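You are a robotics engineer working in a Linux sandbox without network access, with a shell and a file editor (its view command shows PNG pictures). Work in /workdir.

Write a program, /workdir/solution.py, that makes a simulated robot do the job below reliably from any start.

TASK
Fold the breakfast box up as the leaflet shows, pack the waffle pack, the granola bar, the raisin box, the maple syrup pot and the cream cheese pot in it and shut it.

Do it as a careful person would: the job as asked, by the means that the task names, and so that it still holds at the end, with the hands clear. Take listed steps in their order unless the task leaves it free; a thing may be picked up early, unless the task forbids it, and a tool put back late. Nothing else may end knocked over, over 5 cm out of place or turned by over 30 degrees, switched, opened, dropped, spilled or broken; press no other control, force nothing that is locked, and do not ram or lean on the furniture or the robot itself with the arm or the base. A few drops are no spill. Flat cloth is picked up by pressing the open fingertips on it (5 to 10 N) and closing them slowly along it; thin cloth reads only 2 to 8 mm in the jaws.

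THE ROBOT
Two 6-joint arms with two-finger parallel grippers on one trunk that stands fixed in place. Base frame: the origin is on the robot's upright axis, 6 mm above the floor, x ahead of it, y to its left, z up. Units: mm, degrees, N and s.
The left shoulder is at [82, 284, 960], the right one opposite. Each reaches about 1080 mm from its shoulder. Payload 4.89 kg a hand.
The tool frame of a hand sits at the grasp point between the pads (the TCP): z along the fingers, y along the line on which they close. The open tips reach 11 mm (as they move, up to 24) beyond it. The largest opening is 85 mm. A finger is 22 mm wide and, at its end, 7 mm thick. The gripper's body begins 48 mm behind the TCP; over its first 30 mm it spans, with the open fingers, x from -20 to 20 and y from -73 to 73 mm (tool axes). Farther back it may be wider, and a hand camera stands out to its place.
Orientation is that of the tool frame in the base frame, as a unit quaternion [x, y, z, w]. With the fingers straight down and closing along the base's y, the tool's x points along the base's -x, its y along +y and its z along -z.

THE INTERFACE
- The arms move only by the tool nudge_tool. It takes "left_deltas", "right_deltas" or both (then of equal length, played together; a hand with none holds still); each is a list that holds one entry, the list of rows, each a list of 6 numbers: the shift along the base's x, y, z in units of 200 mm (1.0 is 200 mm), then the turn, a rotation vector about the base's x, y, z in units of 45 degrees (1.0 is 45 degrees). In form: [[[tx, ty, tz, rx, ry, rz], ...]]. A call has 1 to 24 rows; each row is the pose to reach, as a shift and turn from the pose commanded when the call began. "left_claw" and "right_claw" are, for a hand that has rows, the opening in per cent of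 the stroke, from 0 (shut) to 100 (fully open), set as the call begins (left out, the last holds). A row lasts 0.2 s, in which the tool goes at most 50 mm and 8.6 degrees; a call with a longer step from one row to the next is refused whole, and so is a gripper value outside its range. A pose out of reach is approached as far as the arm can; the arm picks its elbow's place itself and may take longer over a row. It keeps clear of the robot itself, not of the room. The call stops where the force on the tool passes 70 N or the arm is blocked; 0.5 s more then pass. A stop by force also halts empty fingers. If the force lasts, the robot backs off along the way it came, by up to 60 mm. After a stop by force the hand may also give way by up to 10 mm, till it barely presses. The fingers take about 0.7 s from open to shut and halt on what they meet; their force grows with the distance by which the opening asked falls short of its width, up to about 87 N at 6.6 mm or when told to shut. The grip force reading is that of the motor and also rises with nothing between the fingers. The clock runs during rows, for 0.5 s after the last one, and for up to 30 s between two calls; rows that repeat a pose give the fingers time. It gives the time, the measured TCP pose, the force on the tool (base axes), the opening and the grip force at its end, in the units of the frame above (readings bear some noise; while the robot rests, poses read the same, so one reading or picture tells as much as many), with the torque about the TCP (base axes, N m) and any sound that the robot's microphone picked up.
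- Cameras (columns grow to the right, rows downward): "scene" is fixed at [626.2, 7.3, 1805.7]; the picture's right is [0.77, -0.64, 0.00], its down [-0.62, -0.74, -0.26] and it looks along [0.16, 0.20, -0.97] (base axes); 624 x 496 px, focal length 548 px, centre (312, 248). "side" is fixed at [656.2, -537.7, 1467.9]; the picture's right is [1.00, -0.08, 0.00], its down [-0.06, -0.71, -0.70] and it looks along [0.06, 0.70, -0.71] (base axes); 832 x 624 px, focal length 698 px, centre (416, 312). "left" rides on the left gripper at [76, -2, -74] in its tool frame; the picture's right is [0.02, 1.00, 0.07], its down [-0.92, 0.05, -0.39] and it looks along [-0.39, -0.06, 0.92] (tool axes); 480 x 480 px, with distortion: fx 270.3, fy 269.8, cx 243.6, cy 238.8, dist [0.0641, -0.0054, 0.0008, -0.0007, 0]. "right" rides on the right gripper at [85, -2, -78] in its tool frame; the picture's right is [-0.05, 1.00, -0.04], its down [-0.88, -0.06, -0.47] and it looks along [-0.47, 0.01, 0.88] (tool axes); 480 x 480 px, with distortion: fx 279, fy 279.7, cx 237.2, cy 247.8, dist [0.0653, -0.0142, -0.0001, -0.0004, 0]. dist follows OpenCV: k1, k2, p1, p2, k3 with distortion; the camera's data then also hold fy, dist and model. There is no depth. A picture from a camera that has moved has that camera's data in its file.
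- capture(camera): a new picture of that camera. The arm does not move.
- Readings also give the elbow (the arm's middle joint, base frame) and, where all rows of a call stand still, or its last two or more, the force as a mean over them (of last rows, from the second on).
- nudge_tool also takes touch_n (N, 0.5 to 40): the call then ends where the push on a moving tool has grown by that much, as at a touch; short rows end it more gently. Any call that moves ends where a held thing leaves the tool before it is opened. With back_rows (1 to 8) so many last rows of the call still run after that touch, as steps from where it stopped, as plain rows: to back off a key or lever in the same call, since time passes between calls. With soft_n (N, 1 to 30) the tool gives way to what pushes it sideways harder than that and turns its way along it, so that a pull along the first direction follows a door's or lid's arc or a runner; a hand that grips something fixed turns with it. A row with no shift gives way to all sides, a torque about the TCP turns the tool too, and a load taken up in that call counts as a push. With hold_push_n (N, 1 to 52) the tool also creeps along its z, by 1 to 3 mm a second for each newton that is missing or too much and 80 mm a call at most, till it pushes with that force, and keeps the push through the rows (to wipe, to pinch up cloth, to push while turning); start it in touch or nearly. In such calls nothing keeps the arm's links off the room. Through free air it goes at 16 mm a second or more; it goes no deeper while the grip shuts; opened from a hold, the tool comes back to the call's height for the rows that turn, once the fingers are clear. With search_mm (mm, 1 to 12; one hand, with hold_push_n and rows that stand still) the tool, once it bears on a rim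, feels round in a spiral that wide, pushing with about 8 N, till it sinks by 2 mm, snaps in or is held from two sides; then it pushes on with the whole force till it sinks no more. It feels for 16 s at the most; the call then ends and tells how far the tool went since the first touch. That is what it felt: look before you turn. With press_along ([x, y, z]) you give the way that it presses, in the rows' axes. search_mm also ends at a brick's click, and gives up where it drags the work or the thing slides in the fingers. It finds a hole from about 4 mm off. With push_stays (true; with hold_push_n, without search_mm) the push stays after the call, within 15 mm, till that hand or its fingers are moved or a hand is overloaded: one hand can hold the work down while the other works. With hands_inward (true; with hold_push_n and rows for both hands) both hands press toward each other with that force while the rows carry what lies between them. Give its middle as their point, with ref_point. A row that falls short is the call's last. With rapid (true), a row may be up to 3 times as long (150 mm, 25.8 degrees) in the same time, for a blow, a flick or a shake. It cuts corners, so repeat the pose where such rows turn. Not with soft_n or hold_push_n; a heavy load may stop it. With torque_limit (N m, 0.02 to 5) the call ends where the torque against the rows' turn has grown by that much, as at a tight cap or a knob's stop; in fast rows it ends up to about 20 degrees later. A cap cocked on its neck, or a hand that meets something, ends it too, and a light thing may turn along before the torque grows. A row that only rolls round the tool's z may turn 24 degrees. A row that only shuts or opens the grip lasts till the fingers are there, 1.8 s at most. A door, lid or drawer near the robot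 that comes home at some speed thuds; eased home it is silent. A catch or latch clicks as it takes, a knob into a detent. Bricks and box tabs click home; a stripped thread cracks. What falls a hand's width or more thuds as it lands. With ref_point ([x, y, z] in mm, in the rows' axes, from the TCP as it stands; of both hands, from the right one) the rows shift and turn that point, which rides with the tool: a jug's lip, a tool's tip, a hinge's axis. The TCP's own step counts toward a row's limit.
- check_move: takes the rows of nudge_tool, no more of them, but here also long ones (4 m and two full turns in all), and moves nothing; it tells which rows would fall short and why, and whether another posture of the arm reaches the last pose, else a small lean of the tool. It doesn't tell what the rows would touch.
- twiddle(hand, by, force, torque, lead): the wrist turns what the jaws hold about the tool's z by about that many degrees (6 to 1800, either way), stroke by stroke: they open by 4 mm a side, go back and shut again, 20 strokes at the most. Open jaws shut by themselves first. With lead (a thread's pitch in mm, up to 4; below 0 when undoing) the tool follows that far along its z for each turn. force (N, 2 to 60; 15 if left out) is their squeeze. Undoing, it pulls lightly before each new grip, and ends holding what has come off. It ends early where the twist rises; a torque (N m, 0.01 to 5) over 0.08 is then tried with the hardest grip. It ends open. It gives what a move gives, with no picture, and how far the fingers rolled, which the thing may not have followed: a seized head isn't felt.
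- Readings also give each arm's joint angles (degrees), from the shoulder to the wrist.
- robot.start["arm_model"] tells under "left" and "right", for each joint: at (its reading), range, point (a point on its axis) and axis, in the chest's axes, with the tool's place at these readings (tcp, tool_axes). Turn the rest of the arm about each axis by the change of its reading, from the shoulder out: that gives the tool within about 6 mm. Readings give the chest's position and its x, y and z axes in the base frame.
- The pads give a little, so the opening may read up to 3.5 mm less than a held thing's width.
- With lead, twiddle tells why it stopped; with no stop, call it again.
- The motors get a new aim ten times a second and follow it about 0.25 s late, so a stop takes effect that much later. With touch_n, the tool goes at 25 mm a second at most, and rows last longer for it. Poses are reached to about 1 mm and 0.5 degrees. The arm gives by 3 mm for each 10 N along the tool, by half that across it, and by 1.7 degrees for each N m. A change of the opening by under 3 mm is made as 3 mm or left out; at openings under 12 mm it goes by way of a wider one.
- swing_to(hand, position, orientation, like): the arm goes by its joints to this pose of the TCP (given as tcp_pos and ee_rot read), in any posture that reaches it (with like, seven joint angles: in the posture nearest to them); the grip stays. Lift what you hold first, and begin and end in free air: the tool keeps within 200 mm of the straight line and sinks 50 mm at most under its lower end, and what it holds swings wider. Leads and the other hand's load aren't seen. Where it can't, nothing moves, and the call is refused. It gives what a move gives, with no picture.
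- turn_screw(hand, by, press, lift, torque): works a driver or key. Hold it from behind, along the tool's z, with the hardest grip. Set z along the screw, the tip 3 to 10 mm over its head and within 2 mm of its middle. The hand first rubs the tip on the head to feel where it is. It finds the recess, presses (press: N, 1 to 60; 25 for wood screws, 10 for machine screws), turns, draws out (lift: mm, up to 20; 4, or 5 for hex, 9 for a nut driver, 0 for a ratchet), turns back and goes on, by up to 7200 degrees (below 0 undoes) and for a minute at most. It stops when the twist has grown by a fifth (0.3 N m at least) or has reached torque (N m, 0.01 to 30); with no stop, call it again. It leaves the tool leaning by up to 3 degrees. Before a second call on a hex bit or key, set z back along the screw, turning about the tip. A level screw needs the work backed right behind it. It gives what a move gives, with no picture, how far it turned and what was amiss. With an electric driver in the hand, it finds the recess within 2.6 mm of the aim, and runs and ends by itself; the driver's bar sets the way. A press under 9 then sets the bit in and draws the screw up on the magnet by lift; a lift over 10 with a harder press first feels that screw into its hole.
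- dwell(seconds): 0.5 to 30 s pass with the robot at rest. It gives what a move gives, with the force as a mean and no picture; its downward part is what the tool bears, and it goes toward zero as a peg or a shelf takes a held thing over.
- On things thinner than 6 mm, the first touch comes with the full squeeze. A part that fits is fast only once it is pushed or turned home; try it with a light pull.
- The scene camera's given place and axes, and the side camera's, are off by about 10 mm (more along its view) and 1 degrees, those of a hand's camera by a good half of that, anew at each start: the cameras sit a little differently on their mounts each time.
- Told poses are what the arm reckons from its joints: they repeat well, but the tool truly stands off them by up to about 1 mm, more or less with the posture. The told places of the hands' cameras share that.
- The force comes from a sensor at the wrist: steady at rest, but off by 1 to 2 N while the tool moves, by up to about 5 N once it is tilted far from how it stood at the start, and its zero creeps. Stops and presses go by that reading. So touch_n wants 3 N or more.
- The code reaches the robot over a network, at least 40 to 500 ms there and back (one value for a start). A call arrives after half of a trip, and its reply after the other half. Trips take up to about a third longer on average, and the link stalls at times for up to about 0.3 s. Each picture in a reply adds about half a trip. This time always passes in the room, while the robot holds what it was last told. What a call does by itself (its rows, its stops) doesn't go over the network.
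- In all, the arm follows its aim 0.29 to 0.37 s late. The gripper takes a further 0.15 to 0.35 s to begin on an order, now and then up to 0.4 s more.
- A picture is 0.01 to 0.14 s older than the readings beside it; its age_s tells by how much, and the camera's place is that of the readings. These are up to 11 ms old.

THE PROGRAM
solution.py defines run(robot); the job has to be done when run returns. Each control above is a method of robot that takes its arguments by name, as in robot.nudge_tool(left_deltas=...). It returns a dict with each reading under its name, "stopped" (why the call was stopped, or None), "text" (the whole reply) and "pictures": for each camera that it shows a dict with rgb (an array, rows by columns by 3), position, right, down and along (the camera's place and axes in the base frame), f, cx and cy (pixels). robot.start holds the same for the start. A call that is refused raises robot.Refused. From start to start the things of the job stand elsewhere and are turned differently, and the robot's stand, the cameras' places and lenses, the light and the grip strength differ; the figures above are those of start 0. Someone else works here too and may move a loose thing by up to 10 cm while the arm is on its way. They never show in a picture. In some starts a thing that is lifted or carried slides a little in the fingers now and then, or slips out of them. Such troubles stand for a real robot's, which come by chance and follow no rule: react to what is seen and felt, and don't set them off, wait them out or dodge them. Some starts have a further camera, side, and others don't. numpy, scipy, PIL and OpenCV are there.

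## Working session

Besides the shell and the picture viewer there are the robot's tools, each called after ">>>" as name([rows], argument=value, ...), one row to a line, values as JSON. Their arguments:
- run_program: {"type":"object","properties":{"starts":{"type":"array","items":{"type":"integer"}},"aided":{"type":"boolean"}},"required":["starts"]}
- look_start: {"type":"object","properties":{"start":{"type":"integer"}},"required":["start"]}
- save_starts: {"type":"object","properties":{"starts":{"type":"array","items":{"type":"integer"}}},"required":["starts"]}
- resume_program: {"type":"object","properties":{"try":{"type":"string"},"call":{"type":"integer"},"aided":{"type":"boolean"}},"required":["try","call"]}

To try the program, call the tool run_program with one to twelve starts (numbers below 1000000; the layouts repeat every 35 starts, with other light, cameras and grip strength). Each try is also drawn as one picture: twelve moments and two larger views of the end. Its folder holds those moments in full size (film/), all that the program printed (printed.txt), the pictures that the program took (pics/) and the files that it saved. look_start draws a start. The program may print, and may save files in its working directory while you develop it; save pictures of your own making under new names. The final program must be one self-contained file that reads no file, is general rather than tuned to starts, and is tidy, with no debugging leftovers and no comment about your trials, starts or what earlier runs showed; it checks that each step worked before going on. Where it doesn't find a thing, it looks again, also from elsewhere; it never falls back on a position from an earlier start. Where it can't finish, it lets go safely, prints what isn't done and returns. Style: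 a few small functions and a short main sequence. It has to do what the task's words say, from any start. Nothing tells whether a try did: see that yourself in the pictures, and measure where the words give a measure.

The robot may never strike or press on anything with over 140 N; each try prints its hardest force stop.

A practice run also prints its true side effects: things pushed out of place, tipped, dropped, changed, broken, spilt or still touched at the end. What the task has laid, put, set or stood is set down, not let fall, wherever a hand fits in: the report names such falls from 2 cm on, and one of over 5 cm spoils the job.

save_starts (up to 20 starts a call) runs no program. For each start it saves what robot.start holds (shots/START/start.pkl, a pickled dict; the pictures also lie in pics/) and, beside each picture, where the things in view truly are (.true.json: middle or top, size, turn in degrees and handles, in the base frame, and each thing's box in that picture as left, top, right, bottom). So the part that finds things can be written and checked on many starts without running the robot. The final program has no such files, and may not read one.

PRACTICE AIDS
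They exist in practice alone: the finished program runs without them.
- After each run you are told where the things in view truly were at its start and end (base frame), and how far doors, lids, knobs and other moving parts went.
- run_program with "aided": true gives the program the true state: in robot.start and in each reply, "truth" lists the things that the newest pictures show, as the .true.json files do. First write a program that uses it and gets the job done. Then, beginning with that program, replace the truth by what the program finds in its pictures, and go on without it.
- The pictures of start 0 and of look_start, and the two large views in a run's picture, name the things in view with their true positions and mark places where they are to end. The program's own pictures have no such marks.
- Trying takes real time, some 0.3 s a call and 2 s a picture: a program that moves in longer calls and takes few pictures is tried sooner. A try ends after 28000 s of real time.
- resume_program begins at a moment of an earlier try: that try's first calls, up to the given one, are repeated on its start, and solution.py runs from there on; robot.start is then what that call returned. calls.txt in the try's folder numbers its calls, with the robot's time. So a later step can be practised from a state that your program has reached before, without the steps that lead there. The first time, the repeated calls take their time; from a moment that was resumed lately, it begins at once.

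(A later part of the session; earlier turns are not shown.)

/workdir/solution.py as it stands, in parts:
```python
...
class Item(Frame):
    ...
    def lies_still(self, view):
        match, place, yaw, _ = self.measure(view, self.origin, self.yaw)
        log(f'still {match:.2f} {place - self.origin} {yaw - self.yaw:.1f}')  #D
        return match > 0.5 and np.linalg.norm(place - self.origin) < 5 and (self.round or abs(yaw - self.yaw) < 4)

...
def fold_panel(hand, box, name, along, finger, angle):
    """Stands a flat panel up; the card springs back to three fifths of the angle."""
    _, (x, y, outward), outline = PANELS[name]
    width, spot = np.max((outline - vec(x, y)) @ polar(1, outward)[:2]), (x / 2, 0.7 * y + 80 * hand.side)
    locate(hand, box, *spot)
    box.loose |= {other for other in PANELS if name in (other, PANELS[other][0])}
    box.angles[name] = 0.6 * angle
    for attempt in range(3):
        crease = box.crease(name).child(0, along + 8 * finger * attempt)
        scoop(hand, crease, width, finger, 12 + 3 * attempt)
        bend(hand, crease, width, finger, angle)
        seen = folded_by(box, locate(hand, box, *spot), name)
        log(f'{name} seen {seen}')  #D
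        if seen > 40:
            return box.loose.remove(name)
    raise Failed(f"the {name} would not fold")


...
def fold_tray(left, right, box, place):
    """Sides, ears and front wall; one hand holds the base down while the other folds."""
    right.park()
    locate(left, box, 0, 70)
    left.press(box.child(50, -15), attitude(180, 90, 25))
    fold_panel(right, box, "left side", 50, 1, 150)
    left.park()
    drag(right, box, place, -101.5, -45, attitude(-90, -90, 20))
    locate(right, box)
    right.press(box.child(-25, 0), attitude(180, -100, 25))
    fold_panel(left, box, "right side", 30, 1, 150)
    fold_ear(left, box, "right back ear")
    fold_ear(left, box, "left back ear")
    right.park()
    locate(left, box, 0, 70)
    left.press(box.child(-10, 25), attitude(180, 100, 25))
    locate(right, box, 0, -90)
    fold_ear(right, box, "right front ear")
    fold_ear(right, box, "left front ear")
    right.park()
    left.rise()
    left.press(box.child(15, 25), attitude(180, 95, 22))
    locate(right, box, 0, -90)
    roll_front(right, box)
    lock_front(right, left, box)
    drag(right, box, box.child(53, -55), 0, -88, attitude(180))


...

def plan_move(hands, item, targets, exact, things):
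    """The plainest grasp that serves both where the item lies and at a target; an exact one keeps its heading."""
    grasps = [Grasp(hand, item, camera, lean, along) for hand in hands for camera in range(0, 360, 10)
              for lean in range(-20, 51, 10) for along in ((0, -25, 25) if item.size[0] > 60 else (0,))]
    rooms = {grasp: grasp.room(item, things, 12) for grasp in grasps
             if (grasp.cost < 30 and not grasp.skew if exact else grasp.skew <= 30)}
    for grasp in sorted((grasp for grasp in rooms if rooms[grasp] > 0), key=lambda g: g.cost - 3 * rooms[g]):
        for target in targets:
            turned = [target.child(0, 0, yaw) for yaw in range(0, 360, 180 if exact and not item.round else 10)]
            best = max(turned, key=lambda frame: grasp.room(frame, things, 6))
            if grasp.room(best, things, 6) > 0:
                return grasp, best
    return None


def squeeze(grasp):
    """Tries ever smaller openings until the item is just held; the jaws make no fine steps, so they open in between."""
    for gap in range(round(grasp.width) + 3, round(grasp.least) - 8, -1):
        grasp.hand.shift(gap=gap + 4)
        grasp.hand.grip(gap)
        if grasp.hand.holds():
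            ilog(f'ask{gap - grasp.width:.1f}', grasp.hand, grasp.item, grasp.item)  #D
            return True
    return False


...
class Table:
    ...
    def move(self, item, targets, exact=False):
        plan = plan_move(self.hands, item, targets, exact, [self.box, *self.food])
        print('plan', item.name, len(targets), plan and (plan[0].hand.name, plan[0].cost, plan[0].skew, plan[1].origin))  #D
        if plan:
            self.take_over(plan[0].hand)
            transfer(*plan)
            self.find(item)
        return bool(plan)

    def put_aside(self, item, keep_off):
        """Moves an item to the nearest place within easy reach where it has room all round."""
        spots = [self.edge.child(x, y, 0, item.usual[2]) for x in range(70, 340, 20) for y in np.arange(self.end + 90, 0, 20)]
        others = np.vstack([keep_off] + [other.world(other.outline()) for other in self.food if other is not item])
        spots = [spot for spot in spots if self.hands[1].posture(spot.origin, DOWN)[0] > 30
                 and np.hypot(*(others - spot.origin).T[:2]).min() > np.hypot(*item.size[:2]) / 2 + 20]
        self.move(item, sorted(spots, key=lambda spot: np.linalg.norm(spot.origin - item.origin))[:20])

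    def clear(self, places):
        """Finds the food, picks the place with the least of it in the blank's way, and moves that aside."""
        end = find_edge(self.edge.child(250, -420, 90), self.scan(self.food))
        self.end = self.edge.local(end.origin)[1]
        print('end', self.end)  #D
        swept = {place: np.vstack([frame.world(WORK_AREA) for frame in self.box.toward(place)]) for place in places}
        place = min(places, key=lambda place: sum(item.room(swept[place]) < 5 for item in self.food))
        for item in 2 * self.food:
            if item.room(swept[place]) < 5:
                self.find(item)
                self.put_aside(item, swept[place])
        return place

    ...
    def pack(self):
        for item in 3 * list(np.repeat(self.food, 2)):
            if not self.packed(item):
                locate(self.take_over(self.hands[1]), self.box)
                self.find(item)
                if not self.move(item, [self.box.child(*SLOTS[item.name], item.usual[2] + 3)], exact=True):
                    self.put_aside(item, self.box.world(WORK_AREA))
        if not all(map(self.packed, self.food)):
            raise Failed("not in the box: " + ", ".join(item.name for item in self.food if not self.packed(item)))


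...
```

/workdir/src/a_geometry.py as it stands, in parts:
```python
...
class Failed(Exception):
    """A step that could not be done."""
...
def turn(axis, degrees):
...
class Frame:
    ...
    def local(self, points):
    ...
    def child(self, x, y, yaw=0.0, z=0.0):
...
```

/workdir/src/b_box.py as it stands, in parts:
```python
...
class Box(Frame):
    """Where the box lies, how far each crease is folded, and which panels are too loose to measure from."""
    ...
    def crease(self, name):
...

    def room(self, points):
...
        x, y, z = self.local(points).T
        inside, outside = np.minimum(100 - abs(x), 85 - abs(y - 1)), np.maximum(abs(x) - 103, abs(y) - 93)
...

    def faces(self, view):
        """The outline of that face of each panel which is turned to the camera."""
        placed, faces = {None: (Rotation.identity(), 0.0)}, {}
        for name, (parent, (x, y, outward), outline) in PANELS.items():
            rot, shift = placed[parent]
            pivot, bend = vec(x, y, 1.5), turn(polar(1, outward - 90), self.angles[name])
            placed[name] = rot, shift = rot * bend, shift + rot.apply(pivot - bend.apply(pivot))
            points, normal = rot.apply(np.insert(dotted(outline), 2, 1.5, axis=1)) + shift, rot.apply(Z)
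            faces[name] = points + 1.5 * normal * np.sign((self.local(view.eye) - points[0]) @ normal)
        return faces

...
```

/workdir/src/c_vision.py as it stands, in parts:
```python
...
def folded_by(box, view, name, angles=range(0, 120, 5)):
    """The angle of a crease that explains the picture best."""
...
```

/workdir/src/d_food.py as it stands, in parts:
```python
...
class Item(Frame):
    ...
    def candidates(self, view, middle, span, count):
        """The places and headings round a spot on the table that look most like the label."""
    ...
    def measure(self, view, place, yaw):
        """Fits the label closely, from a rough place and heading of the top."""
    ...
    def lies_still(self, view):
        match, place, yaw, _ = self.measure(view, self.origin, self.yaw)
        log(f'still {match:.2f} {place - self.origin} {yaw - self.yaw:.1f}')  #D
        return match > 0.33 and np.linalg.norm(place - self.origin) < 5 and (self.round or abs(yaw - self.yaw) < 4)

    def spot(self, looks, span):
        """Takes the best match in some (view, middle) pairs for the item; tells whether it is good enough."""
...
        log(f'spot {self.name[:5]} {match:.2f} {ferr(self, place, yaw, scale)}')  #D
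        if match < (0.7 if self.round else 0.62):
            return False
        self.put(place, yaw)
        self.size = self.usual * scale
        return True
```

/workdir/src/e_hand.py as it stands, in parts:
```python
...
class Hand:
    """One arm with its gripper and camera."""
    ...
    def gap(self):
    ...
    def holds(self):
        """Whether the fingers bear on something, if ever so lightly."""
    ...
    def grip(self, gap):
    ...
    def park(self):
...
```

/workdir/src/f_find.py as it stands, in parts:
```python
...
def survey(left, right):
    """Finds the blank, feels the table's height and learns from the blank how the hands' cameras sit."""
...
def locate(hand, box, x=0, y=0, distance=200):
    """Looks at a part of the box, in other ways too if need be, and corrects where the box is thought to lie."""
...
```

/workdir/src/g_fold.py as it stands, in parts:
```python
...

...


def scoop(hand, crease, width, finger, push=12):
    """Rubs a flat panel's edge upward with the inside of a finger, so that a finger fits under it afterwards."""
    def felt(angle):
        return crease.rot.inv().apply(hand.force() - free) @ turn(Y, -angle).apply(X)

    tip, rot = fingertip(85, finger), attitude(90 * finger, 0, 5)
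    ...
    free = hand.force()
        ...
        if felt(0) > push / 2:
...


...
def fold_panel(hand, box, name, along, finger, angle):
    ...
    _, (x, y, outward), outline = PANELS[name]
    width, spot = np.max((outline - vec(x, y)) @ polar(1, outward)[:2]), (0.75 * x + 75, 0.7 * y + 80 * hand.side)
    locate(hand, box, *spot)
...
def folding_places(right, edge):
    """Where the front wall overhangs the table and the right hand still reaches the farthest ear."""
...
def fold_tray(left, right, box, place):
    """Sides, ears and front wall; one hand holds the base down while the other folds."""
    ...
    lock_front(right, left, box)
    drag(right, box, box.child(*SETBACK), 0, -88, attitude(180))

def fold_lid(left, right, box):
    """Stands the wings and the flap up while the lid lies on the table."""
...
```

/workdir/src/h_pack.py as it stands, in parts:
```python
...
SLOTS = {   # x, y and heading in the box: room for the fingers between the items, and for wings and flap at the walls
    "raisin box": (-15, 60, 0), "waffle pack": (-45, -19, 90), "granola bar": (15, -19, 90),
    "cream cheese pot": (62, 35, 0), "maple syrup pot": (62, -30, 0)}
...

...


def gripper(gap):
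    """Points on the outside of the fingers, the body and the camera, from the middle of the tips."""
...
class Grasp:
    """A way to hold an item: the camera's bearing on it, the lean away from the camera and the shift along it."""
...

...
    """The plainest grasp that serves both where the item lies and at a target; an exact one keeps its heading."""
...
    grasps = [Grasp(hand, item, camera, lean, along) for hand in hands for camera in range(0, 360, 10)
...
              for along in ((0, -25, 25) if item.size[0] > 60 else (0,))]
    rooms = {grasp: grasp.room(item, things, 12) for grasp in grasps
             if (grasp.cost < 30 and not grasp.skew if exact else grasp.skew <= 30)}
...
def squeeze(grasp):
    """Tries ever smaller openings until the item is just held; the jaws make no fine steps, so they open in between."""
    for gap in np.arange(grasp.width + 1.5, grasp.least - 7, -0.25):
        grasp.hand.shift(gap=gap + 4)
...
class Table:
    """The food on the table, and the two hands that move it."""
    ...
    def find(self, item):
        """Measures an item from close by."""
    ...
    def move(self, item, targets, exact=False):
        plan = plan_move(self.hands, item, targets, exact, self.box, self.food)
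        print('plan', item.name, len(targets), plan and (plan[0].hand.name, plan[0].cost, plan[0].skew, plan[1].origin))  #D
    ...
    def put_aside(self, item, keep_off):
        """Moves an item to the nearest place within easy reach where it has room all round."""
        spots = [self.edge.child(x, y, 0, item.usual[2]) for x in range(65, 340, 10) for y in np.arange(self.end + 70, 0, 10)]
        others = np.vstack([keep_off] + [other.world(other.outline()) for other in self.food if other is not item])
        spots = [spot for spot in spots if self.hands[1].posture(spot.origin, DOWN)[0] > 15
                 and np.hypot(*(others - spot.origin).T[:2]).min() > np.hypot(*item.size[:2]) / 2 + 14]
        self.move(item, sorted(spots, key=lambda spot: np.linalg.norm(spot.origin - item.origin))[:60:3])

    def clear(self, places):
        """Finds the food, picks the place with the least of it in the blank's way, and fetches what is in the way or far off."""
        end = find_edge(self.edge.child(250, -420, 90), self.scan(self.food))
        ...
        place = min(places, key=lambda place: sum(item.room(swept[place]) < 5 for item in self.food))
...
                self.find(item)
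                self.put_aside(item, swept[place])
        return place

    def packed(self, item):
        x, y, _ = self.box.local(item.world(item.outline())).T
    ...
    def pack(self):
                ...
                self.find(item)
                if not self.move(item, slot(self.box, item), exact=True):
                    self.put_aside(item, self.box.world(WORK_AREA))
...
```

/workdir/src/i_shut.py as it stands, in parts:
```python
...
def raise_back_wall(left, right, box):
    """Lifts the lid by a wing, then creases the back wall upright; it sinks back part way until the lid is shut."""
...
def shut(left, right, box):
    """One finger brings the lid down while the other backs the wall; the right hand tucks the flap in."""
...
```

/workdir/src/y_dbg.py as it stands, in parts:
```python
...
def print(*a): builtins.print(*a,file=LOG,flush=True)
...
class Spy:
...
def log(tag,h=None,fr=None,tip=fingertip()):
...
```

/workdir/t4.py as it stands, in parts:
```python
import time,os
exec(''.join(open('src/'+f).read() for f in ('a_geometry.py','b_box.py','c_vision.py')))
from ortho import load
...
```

```bash
cd /workdir && cat > rp.py <<'EOF'
def rp(p,a,b):
    p='/workdir/src/'+p; s=open(p).read(); assert s.count(a)==1,(p,a,s.count(a)); open(p,'w').write(s.replace(a,b))
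def rf(p,a,z,b):
    p='/workdir/src/'+p; s=open(p).read(); i=s.index(a); j=s.index(z,i+1) if z else len(s); open(p,'w').write(s[:i]+b+s[j:])
EOF
python3 - <<'EOF'
from rp import *
rp('h_pack.py','range(round(grasp.width) + 3, round(grasp.least) - 8, -1)','np.arange(grasp.width + 1.5, grasp.least - 7, -0.25)')
rp('d_food.py','match > 0.5 and','match > 0.33 and')
rf('d_food.py','    def spot(','        log(f\'spot','''    def spot(self, looks, span):
        """Takes the best match in some (view, middle) pairs for the item; tells whether it is good enough."""
        found = [self.measure(view, *entry[1:]) for view, middle in looks for entry in self.candidates(view, middle, span, 3)]
        if len(looks) == 1:     # a close look favours the place where the item is expected
            match, *pose = self.measure(looks[0][0], self.origin, self.yaw)
            found.append((match + 0.1, *pose))
        match, place, yaw, scale = max(found, key=lambda entry: entry[0])
''')
rp('g_fold.py','(x / 2, 0.7 * y + 80 * hand.side)','(0.75 * x + 75, 0.7 * y + 80 * hand.side)')
rf('b_box.py','    def room(','    def faces','''    def room(self, points):
        """How far points stay off the walls and the sloping lid with its wings."""
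        x, y, z = self.local(points).T
        inside, outside = np.minimum(100 - abs(x), 85 - abs(y - 1)), np.maximum(abs(x) - 103, abs(y) - 93)
        along, _, above = turn(Y, self.angles["back wall"]).apply(self.crease("back wall").local(points)).T
        walls, lid = np.max([inside, outside, z - 56], 0), np.max([abs(x) - 103, 55 - along, above - 45], 0)
        return min(walls.min(), lid.min()) if self.angles["front wall"] else np.inf

''')
rp('h_pack.py','def plan_move(hands, item, targets, exact, things):','def plan_move(hands, item, targets, exact, box, food=()):')
rp('h_pack.py','''    grasps = [Grasp(hand, item, camera, lean, along) for hand in hands for camera in range(0, 360, 10)
              for lean in range(-20, 51, 10) for along in ((0, -25, 25) if item.size[0] > 60 else (0,))]
''','''    things, leans = [box, *food], range(-20, 51, 10)
    grasps = [Grasp(hand, item, camera, lean, along) for hand in hands for camera in range(0, 360, 10)
              for lean in (leans[1:4] if hand.side > 0 and box.angles["front wall"] else leans)     # the arm crosses the box
              for along in ((0, -25, 25) if item.size[0] > 60 else (0,))]
''')
rp('h_pack.py','exact, [self.box, *self.food])','exact, self.box, self.food)')
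rp('h_pack.py','for x in range(70, 340, 20) for y in np.arange(self.end + 90, 0, 20)]','for x in range(65, 340, 10) for y in np.arange(self.end + 70, 0, 10)]')
rp('h_pack.py','DOWN)[0] > 30\n','DOWN)[0] > 15\n')
rp('h_pack.py','/ 2 + 20]','/ 2 + 14]')
rp('h_pack.py','item.origin))[:20])','item.origin))[:60:3])')
rf('h_pack.py','        for item in 2 * self.food:','    def packed','''        tray = Box(place.child(*SETBACK).origin, place.yaw)
        tray.angles.update({"front wall": 90, "back wall": 38})
        for item in 3 * self.food:
            if item.room(swept[place]) < 5 or not plan_move(self.hands, item, slot(tray, item), True, tray):
                self.find(item)
                self.put_aside(item, swept[place])
        return place

''')
rp('h_pack.py','[self.box.child(*SLOTS[item.name], item.usual[2] + 3)]','slot(self.box, item)')
rp('h_pack.py','def gripper(gap)','''def slot(box, item):
    return [box.child(*SLOTS[item.name], item.usual[2] + 3)]


def gripper(gap)''')
rp('h_pack.py',"in the blank's way, and moves that aside.","in the blank's way, and fetches what is in the way or far off.")
rp('g_fold.py','box.child(53, -55)','box.child(*SETBACK)')
rp('g_fold.py','def scoop(','''SETBACK = (53, -55)     # from where the tray is folded, over the table's edge, to where it is packed


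def scoop(''')
EOF
sed -i "s/b.angles\['front wall'\]=90/b.angles.update({'front wall':90,'back wall':38})/" t12.py
(python3 t12.py $(seq 0 17) > /tmp/p1 & python3 t12.py $(seq 18 34) > /tmp/p2; wait); cat /tmp/p1 /tmp/p2 | sed 's/ [a-z]*>R\b//g; s/ [a-z]*>[RL]1*0*\b//g' | tr '\n' ';'
```

```text
0 246>179 cre~L40 | 2s;1 206>203 waf~L30 | 3s;2 189>180 | 3s;3 134>159 | gra>R20 1s;4 296>135 rai~R gra~R50s20 | 3s;5 98>146 | 2s;6 257>191 | cre>R30 1s;7 181>171 | 2s;8 328>242 rai~R | 3s;9 174>187 | 1s;10 231>167 waf~L50 | 3s;11 290>175 gra~R50 | waf>R20 2s;12 254>247 | 1s;13 100>176 | 2s;14 261>250 waf~R cre~L30 | 3s;15 216>136 waf~L50s10a | 3s;16 205>190 waf~R40s10 | 3s;17 22>122 rai~R10 map~R | 4s;18 209>159 rai~R30s10 cre~R | 3s;19 230>205 | 2s;20 245>140 rai~R gra~R | 3s;21 185>127 | cre>R20 1s;22 312>155 waf~R40 gra~R cre~R map~L | 4s;23 93>264 | 3s;24 129>166 | 2s;25 160>173 | gra>R30 2s;26 157>137 gra~R20 | 2s;27 171>177 waf~R40 | 3s;28 219>163 gra~L50a | 3s;29 181>168 gra~R30s10 | cre>R30 2s;30 159>153 rai~R30 | waf>R30 2s;31 91>193 waf~R40s20 | 3s;32 272>172 | gra>R30 2s;33 340>238 map~R | 3s;34 137>178 | 2s;
```

```bash
cd /workdir && cat > main.py <<'EOF'
# ---------------------------------------------------------------- the job

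def let_go(hand):
    """Opens the fingers a little and takes the hand clear."""
    try:
        if hand.holds():
            hand.grip(hand.gap() + 15)
        hand.park()
    except (Failed, hand.robot.Refused) as trouble:
        print(f"The {hand.name} hand could not be parked: {trouble}")


def run(robot):
    robot = Spy(robot)  #D
    readings = dict(robot.start)
    left, right = hands = Hand(robot, "left", readings), Hand(robot, "right", readings)
    to_do = ["folding the box", "packing the food", "shutting the box"]
    try:
        box, edge = survey(left, right)
        print(edge.origin, edge.yaw, box.origin, left.mount, right.mount)  #D
        table = Table(hands, box, edge)
        fold_tray(left, right, box, table.clear(folding_places(right, edge)))
        fold_lid(left, right, box)
        raise_back_wall(left, right, box)
        print('==')  #D
        to_do.pop(0)
        table.pack()
        to_do.pop(0)
        shut(left, right, box)
        print("The box is folded, packed and shut.")
    except (Failed, robot.Refused) as trouble:
        print(f"Not done: {', '.join(to_do)}; {trouble}")
    for hand in hands:
        let_go(hand)
EOF
./bd main.py
```

```text
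(no output)
```

>>> run_program(starts=[0,2,4,15], aided=true)

```text
start 0: the program ran to its end; ended at 1497 s after 796 calls; force stops 0; side effects: none; picture: runs/043_start0/film.png
truly, at the start (base frame, mm): breakfast box middle [710.0, 246.0, 736.0], turned 6.0 degrees; waffle pack middle [809.0, -193.0, 744.0], turned 14.0 degrees; breakfast box inside top [709.0, 248.0, 737.0], turned 6.0 degrees; granola bar middle [861.0, -39.0, 743.0], turned 70.0 degrees; raisin box middle [667.0, -111.0, 744.0], turned 52.0 degrees; maple syrup pot middle [768.0, -60.0, 743.0], turned -18.0 degrees; cream cheese pot middle [1035.0, 48.0, 743.0], turned -37.0 degrees; breakfast box back wall middle [698.0, 364.0, 736.0], turned to -0.0 degrees (shut 90.0, open 0.0); breakfast box lid middle [687.0, 477.0, 736.0], turned to 0.0 degrees (shut 90.0, open 0.0); breakfast box left back ear middle [571.0, 351.0, 736.0], turned to 0.0 degrees (shut 90.0, open 0.0); breakfast box left lid wing middle [570.0, 469.0, 736.0], turned to 0.0 degrees (shut 90.0, open 0.0); breakfast box right back ear middle [826.0, 376.0, 736.0], turned to 0.0 degrees (shut 90.0, open 0.0); breakfast box right lid wing middle [804.0, 491.0, 736.0], turned to 0.0 degrees (shut 90.0, open 0.0); breakfast box left side middle [582.0, 234.0, 736.0], turned to 0.0 degrees (shut 90.0, open 0.0); breakfast box lid flap middle [677.0, 585.0, 736.0], turned to 0.0 degrees (shut 90.0, open 0.0); breakfast box right side middle [837.0, 259.0, 736.0], turned to 0.0 degrees (shut 90.0, open 0.0)
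truly, at the end (base frame, mm): breakfast box middle [708.0, 129.0, 736.0], turned 5.0 degrees; waffle pack middle [667.0, 105.0, 747.0], turned 95.0 degrees; breakfast box inside top [708.0, 131.0, 737.0], turned 5.0 degrees; granola bar middle [726.0, 111.0, 746.0], turned 95.0 degrees; raisin box middle [689.0, 186.0, 747.0], turned -175.0 degrees; maple syrup pot middle [773.0, 105.0, 746.0], turned 4.0 degrees; cream cheese pot middle [767.0, 170.0, 746.0], turned -6.0 degrees; breakfast box left back ear middle [628.0, 211.0, 762.0], turned to 89.5 degrees (shut 90.0, open 0.0); breakfast box back wall middle [700.0, 222.0, 762.0], turned to 87.6 degrees (shut 90.0, open 0.0); breakfast box left lid wing middle [611.0, 124.0, 769.0], turned to 90.3 degrees (shut 90.0, open 0.0); breakfast box right back ear middle [772.0, 224.0, 762.0], turned to 89.5 degrees (shut 90.0, open 0.0); breakfast box left side middle [607.0, 120.0, 762.0], turned to 89.6 degrees (shut 90.0, open 0.0); breakfast box lid middle [707.0, 137.0, 789.0], turned to 91.9 degrees (shut 90.0, open 0.0)
truly, parts that move: breakfast box back wall turns from 90 (shut) to 0 (open) degrees: -0 at the start, -0.1 to 90.5 on the way, 87.6 at the end; breakfast box lid turns from 90 (shut) to 0 (open) degrees: 0 at the start, -0.8 to 91.9 on the way, 91.9 at the end; breakfast box left back ear turns from 90 (shut) to 0 (open) degrees: 0 at the start, -25.7 to 147.2 on the way, 89.5 at the end; breakfast box left lid wing turns from 90 (shut) to 0 (open) degrees: 0 at the start, 0 to 158.9 on the way, 90.3 at the end; breakfast box right back ear turns from 90 (shut) to 0 (open) degrees: 0 at the start, -41 to 147.1 on the way, 89.5 at the end; breakfast box right lid wing turns from 90 (shut) to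 0 (open) degrees: 0 at the start, 0 to 159.5 on the way, 95.5 at the end; breakfast box left side turns from 90 (shut) to 0 (open) degrees: 0 at the start, 0 to 151.9 on the way, 89.6 at the end; breakfast box lid flap turns from 90 (shut) to 0 (open) degrees: 0 at the start, 0 to 120.6 on the way, 87.7 at the end

start 2: the program ran to its end; ended at 1368 s after 739 calls; force stops 0; side effects: none; picture: runs/043_start2/film.png
truly, at the start (base frame, mm): breakfast box middle [877.0, 189.0, 743.0], turned 23.0 degrees; waffle pack middle [850.0, -243.0, 752.0], turned -154.0 degrees; breakfast box inside top [877.0, 190.0, 744.0], turned 23.0 degrees; granola bar middle [907.0, -93.0, 751.0], turned -63.0 degrees; raisin box middle [965.0, -333.0, 750.0], turned 161.0 degrees; maple syrup pot middle [796.0, -161.0, 751.0], turned -8.0 degrees; cream cheese pot middle [767.0, -71.0, 751.0], turned 49.0 degrees; breakfast box left back ear middle [713.0, 246.0, 743.0], turned to 0.0 degrees (shut 90.0, open 0.0); breakfast box left side middle [760.0, 138.0, 743.0], turned to 0.0 degrees (shut 90.0, open 0.0); breakfast box left lid wing middle [676.0, 358.0, 743.0], turned to 0.0 degrees (shut 90.0, open 0.0); breakfast box left front ear middle [806.0, 30.0, 743.0], turned to -0.0 degrees (shut 90.0, open 0.0); breakfast box back wall middle [830.0, 297.0, 743.0], turned to -0.0 degrees (shut 90.0, open 0.0)
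truly, at the end (base frame, mm): breakfast box middle [749.0, 124.0, 743.0], turned 3.0 degrees; waffle pack middle [706.0, 102.0, 755.0], turned 93.0 degrees; breakfast box inside top [749.0, 126.0, 744.0], turned 3.0 degrees; granola bar middle [766.0, 108.0, 754.0], turned 93.0 degrees; raisin box middle [731.0, 184.0, 753.0], turned -177.0 degrees; maple syrup pot middle [815.0, 98.0, 754.0], turned 172.0 degrees; cream cheese pot middle [809.0, 164.0, 754.0], turned 2.0 degrees; breakfast box left back ear middle [673.0, 209.0, 769.0], turned to 89.5 degrees (shut 90.0, open 0.0); breakfast box back wall middle [744.0, 217.0, 769.0], turned to 87.5 degrees (shut 90.0, open 0.0); breakfast box left lid wing middle [652.0, 122.0, 778.0], turned to 90.2 degrees (shut 90.0, open 0.0); breakfast box left side middle [648.0, 119.0, 769.0], turned to 89.9 degrees (shut 90.0, open 0.0)
truly, parts that move: breakfast box left back ear turns from 90 (shut) to 0 (open) degrees: 0 at the start, -21.1 to 147.5 on the way, 89.5 at the end; breakfast box left side turns from 90 (shut) to 0 (open) degrees: 0 at the start, 0 to 150.5 on the way, 89.9 at the end; breakfast box left lid wing turns from 90 (shut) to 0 (open) degrees: 0 at the start, 0 to 157.8 on the way, 90.2 at the end; breakfast box left front ear turns from 90 (shut) to 0 (open) degrees: -0 at the start, -43.2 to 147.2 on the way, 89.6 at the end; breakfast box back wall turns from 90 (shut) to 0 (open) degrees: -0 at the start, -0.1 to 90.5 on the way, 87.5 at the end; breakfast box lid flap turns from 90 (shut) to 0 (open) degrees: 0 at the start, 0 to 119.2 on the way, 88.7 at the end; breakfast box lid turns from 90 (shut) to 0 (open) degrees: 0 at the start, -0.6 to 90.7 on the way, 90.7 at the end; breakfast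 box front wall turns from 90 (shut) to 0 (open) degrees: -0 at the start, -0 to 90.5 on the way, 89.5 at the end

start 4: the program ran to its end; ended at 688 s after 436 calls; force stops 0; side effects: none; picture: runs/043_start4/film.png
truly, at the start (base frame, mm): breakfast box middle [781.0, 296.0, 751.0], turned -11.0 degrees; waffle pack middle [752.0, -205.0, 759.0], turned 119.0 degrees; breakfast box inside top [782.0, 298.0, 752.0], turned -11.0 degrees; granola bar middle [1017.0, 18.0, 759.0], turned -105.0 degrees; raisin box middle [756.0, 27.0, 758.0], turned 147.0 degrees; maple syrup pot middle [917.0, 49.0, 759.0], turned -124.0 degrees; cream cheese pot middle [831.0, -79.0, 759.0], turned 177.0 degrees; breakfast box left side middle [656.0, 322.0, 751.0], turned to 0.0 degrees (shut 90.0, open 0.0); breakfast box left front ear middle [633.0, 206.0, 751.0], turned to -0.0 degrees (shut 90.0, open 0.0); breakfast box left back ear middle [679.0, 437.0, 751.0], turned to 0.0 degrees (shut 90.0, open 0.0); breakfast box inner wall middle [747.0, 122.0, 751.0], turned to -0.0 degrees (shut 90.0, open 0.0); breakfast box front wall middle [758.0, 180.0, 751.0], turned to -0.0 degrees (shut 90.0, open 0.0); breakfast box wall top middle [752.0, 151.0, 751.0], turned to -0.0 degrees (shut 90.0, open 0.0); breakfast box back wall middle [805.0, 412.0, 751.0], turned to -0.0 degrees (shut 90.0, open 0.0); breakfast box left lid wing middle [712.0, 550.0, 751.0], turned to 0.0 degrees (shut 90.0, open 0.0)
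truly, at the end (base frame, mm): breakfast box middle [782.0, 296.0, 751.0], turned -11.0 degrees; waffle pack middle [752.0, -205.0, 759.0], turned 119.0 degrees; breakfast box inside top [782.0, 298.0, 752.0], turned -11.0 degrees; granola bar middle [912.0, -127.0, 759.0], turned 111.0 degrees; raisin box middle [881.0, -37.0, 758.0], turned 0.0 degrees; maple syrup pot middle [917.0, 49.0, 759.0], turned -124.0 degrees; cream cheese pot middle [831.0, -79.0, 759.0], turned 177.0 degrees; breakfast box left back ear middle [680.0, 437.0, 751.0], turned to 0.0 degrees (shut 90.0, open 0.0); breakfast box left side middle [656.0, 322.0, 751.0], turned to 0.0 degrees (shut 90.0, open 0.0); breakfast box left lid wing middle [713.0, 550.0, 751.0], turned to -0.0 degrees (shut 90.0, open 0.0); breakfast box left front ear middle [634.0, 206.0, 751.0], turned to 0.0 degrees (shut 90.0, open 0.0); breakfast box back wall middle [805.0, 412.0, 751.0], turned to 0.0 degrees (shut 90.0, open 0.0); breakfast box lid middle [827.0, 523.0, 751.0], turned to -0.0 degrees (shut 90.0, open 0.0)
truly, parts that move: breakfast box left side turns from 90 (shut) to 0 (open) degrees: 0 at the start, 0 to 0 on the way, 0 at the end; breakfast box left front ear turns from 90 (shut) to 0 (open) degrees: -0 at the start, -0 to -0 on the way, 0 at the end; breakfast box left back ear turns from 90 (shut) to 0 (open) degrees: 0 at the start, 0 to 0 on the way, 0 at the end; breakfast box inner wall turns from 90 (shut) to 0 (open) degrees: -0 at the start, -0 to -0 on the way, -0 at the end; breakfast box front wall turns from 90 (shut) to 0 (open) degrees: -0 at the start, -0 to -0 on the way, 0 at the end; breakfast box wall top turns from 90 (shut) to 0 (open) degrees: -0 at the start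, -0 to -0 on the way, -0 at the end; breakfast box back wall turns from 90 (shut) to 0 (open) degrees: -0 at the start, -0 to -0 on the way, 0 at the end; breakfast box left lid wing turns from 90 (shut) to 0 (open) degrees: 0 at the start, 0 to 0 on the way, -0 at the end

start 15: the program ran to its end; ended at 1523 s after 861 calls; force stops 0; side effects: none; picture: runs/043_start15/film.png
truly, at the start (base frame, mm): breakfast box middle [812.0, 216.0, 737.0], turned -7.0 degrees; waffle pack middle [1039.0, -36.0, 746.0], turned 124.0 degrees; breakfast box inside top [812.0, 217.0, 739.0], turned -7.0 degrees; granola bar middle [751.0, -229.0, 745.0], turned 175.0 degrees; raisin box middle [973.0, -228.0, 745.0], turned -57.0 degrees; maple syrup pot middle [917.0, -109.0, 745.0], turned 52.0 degrees; cream cheese pot middle [773.0, -102.0, 745.0], turned 105.0 degrees; breakfast box left side middle [685.0, 231.0, 737.0], turned to 0.0 degrees (shut 90.0, open 0.0); breakfast box left back ear middle [698.0, 347.0, 737.0], turned to 0.0 degrees (shut 90.0, open 0.0); breakfast box left front ear middle [671.0, 114.0, 737.0], turned to -0.0 degrees (shut 90.0, open 0.0); breakfast box back wall middle [826.0, 333.0, 737.0], turned to -0.0 degrees (shut 90.0, open 0.0); breakfast box front wall middle [798.0, 98.0, 737.0], turned to -0.0 degrees (shut 90.0, open 0.0); breakfast box wall top middle [795.0, 69.0, 737.0], turned to -0.0 degrees (shut 90.0, open 0.0); breakfast box inner wall middle [791.0, 39.0, 737.0], turned to -0.0 degrees (shut 90.0, open 0.0); breakfast box left lid wing middle [722.0, 463.0, 737.0], turned to 0.0 degrees (shut 90.0, open 0.0); breakfast box right side middle [939.0, 201.0, 737.0], turned to 0.0 degrees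 (shut 90.0, open 0.0)
truly, at the end (base frame, mm): breakfast box middle [785.0, 73.0, 737.0], turned -5.0 degrees; waffle pack middle [739.0, 57.0, 749.0], turned 85.0 degrees; breakfast box inside top [785.0, 75.0, 739.0], turned -5.0 degrees; granola bar middle [797.0, 52.0, 748.0], turned 84.0 degrees; raisin box middle [775.0, 134.0, 748.0], turned -5.0 degrees; maple syrup pot middle [843.0, 37.0, 748.0], turned -7.0 degrees; cream cheese pot middle [849.0, 101.0, 748.0], turned 174.0 degrees; breakfast box left back ear middle [721.0, 168.0, 764.0], turned to 89.5 degrees (shut 90.0, open 0.0)
truly, parts that move: breakfast box left side turns from 90 (shut) to 0 (open) degrees: 0 at the start, 0 to 146.7 on the way, 89.4 at the end; breakfast box left back ear turns from 90 (shut) to 0 (open) degrees: 0 at the start, -13.1 to 147.3 on the way, 89.5 at the end; breakfast box left front ear turns from 90 (shut) to 0 (open) degrees: -0 at the start, -27.9 to 147.2 on the way, 89.6 at the end; breakfast box back wall turns from 90 (shut) to 0 (open) degrees: -0 at the start, -0 to 90.5 on the way, 87.6 at the end; breakfast box front wall turns from 90 (shut) to 0 (open) degrees: -0 at the start, -0 to 90.5 on the way, 89.5 at the end; breakfast box wall top turns from 90 (shut) to 0 (open) degrees: -0 at the start, -0 to 98.5 on the way, 91 at the end; breakfast box inner wall turns from 90 (shut) to 0 (open) degrees: -0 at the start, -0 to 109.1 on the way, 88.2 at the end; breakfast box left lid wing turns from 90 (shut) to 0 (open) degrees: 0 at the start, 0 to 155.1 on the way, 90 at the end
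```

```bash
cd /workdir; grep -vE 'still|locate' runs/043_start4/log.txt | cut -c1-120 | head -50; echo; sed -n '/hold/,$p' <(sed -n '/==/,$p' runs/043_start15/log.txt) | cut -c1-130; tail -qn3 runs/043_start{0,2}/log.txt; python3 m.py /tmp/a.png 3 0.75 runs/043_start0/film/11* $(ls runs/043_start0/pics/*.png | tail -1) $(ls runs/043_start4/pics/*.png | tail -1)
```

```text
41 survey 0.97 err[-0.8 0.5 -0.5] -0.4 | box=(782,296,751,-11,0)
[627.1 296.6 749. ] 0.0 [781.1 296.6 749. ] [ 0.6 -1.9  3.9  0.1 -0.   0. ] [-4.8 -1.5 11.  -0.1 -0.3 -0.6]
57 spot raisi 0.90 err[-1.1 0.9] 0 w0.2 |
57 spot waffl 0.76 err[-0.9 0.9] 0 w-0.7 |
57 spot grano 0.80 err[1.1 -0.7] -0 w0.4 |
57 spot cream 0.84 err[-0.8 2.1] 0 w0.4 |
57 spot maple 0.81 err[0.7 1.1] 1 w-0.7 |
end -613.9926130744493
63 spot raisi 0.99 err[-1.1 1.2] 0 w0.3 |
plan raisin box 20 ('right', -4, 0, array([882.1, -37.4, 767. ]))
106 ask-0.8 gap34.4 gf4 [-0.8 0.9 -9. ] yaw-0 tilt0 |
110 down gap34.4 gf4 [-1.1 0.4 -9. ] yaw0 tilt0 |
117 spot raisi 0.98 err[-0.1 -0.1] -0 w0.3 |
120 spot grano 0.94 err[1.2 1.2] -1 w0.5 |
plan granola bar 20 ('right', 86, 20, array([ 912.1, -127.4,  767. ]))
303 ask-10.8 gap33.2 gf2 [1.2 0.1 -8. ] yaw-19 tilt0 |
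307 down gap33.2 gf2 [0.3 -0.2 -8. ] yaw-19 tilt0 |
314 spot grano 0.85 err[0.7 0.3] -0 w0.4 |
332 down r[59.6 -0.6 -3.8] F[0 1 1] g85 |
341 push r[38.2 -0.2 3. ] F[3 0 4] g85 |
348 off |
357 dwell r[-36.2 -0.6 23.3] F[0 1 0] g85 |
361 left side seen 0 |
363 down r[60.3 -0.9 -3.2] F[-1 1 1] g85 |
372 push r[37.9 -1.3 3. ] F[3 1 4] g85 |
379 off |
388 dwell r[-37. -0.3 22.4] F[0 1 1] g85 |
392 left side seen 0 |
394 down r[58.9 -1. -3.1] F[0 1 1] g85 |
403 push r[36.8 -1.3 3.3] F[2 0 5] g85 |
410 off |
419 dwell r[-37.8 -1. 22.7] F[0 2 0] g85 |
423 left side seen 0 |
Not done: folding the box, packing the food, shutting the box; the left side would not fold

835 hold r[-0.1 -84.1 57.6] F[2 0 18] g0 |
837 upright l[-0.4 97.6 206.5] F[1 -2 -1] g0 | LID=7
841 60 l[0.8 29.7 92.6] F[3 2 1] g86 | BW=90 LID=59 rbe=90
845 72 l[0.7 23.1 78.2] F[2 -1 1] g85 | lbe=90 LID=71 box=(785,74,737,-5,0)
846 tuck r[-0.1 -80.7 71.3] F[2 -3 -2] g0 | flap=101
847 80 l[1. 21.3 71. ] F[1 1 5] g86 | LID=77
850 90 l[0.6 19.2 55.6] F[1 -1 1] g85 | BW=88 LID=92 flap=88
855 free |
858 locate r 0.82 err[-0.8 -1.6 0.2] -0.3 |
90
The box is folded, packed and shut.
793 locate r 0.76 err[1.2 -0.2 -0.6] 0.3 |
90
The box is folded, packed and shut.
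736 locate r 0.74 err[0.8 0. -0.6] 0.3 |
88
The box is folded, packed and shut.
```

View /tmp/a.png

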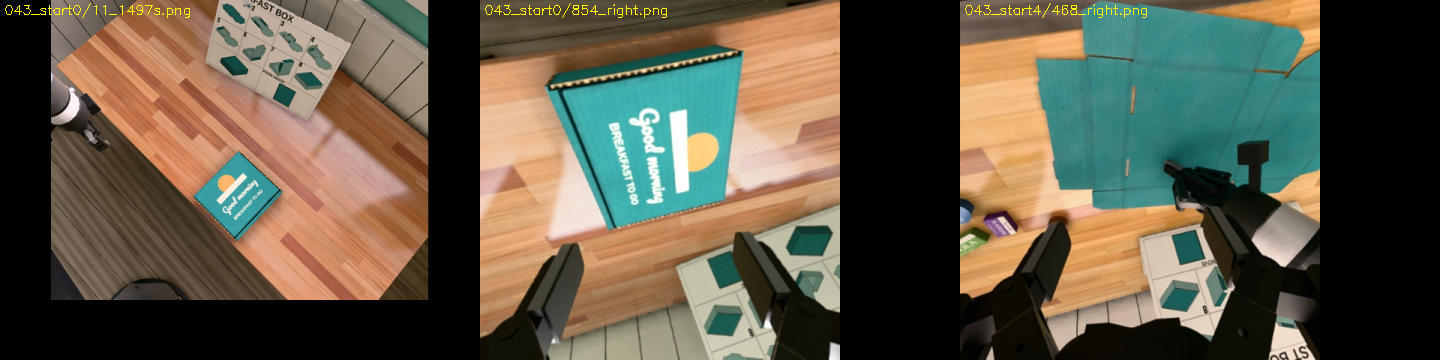

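```bash
cd /workdir && python3 - <<'EOF'
from rp import *
rp('g_fold.py','''    level = level - 1.2 if level > -2.8 else 0.5        # beyond''','''    level = level - 1.2 if level > -2.3 else -4.8 - level       # beyond''')
rf('i_shut.py',"    log('free')  #D",None,'''    seen = folded_by(box, locate(right, box), "lid", range(50, 96, 2))
    log(f'lid seen {seen}')  #D
    if seen < 84:
        raise Failed("the lid did not stay down")


''')
EOF
./bd main.py; cat > sm <<'EOF'
#!/bin/bash
# sm run : short summary of each start
for d in /workdir/runs/$1_*; do echo "${d##*_} $(grep -c '^plan.*[0-9] (' $d/log.txt) moves; gf $(grep -oP 'ask.*gf\K\d+' $d/log.txt | tr '\n' ' '); seen $(grep -oP 'seen \K\d+' $d/log.txt | tr '\n' ' '); minloc $(grep -oP 'locate . \K\S+' $d/log.txt | sort | head -1); $(tail -1 $d/log.txt | cut -c1-150)"; grep '!' $d/log.txt | grep -vE 'held thing|click' | cut -c1-90 | head -${2:-4}; done
EOF
chmod +x sm; ./sm 043
```

```text
start0 6 moves; gf 1 3 3 3 1 3 ; seen 90 90 95 115 70 ; minloc 0.72; The box is folded, packed and shut.
start15 7 moves; gf 2 3 3 1 2 4 ; seen 80 90 95 0 0 110 70 ; minloc 0.67; The box is folded, packed and shut.
start2 5 moves; gf 1 3 4 2 2 ; seen 90 90 95 10 115 70 ; minloc 0.70; The box is folded, packed and shut.
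start4 2 moves; gf 4 2 ; seen 0 0 0 ; minloc 0.69; Not done: folding the box, packing the food, shutting the box; the left side would not fold
```

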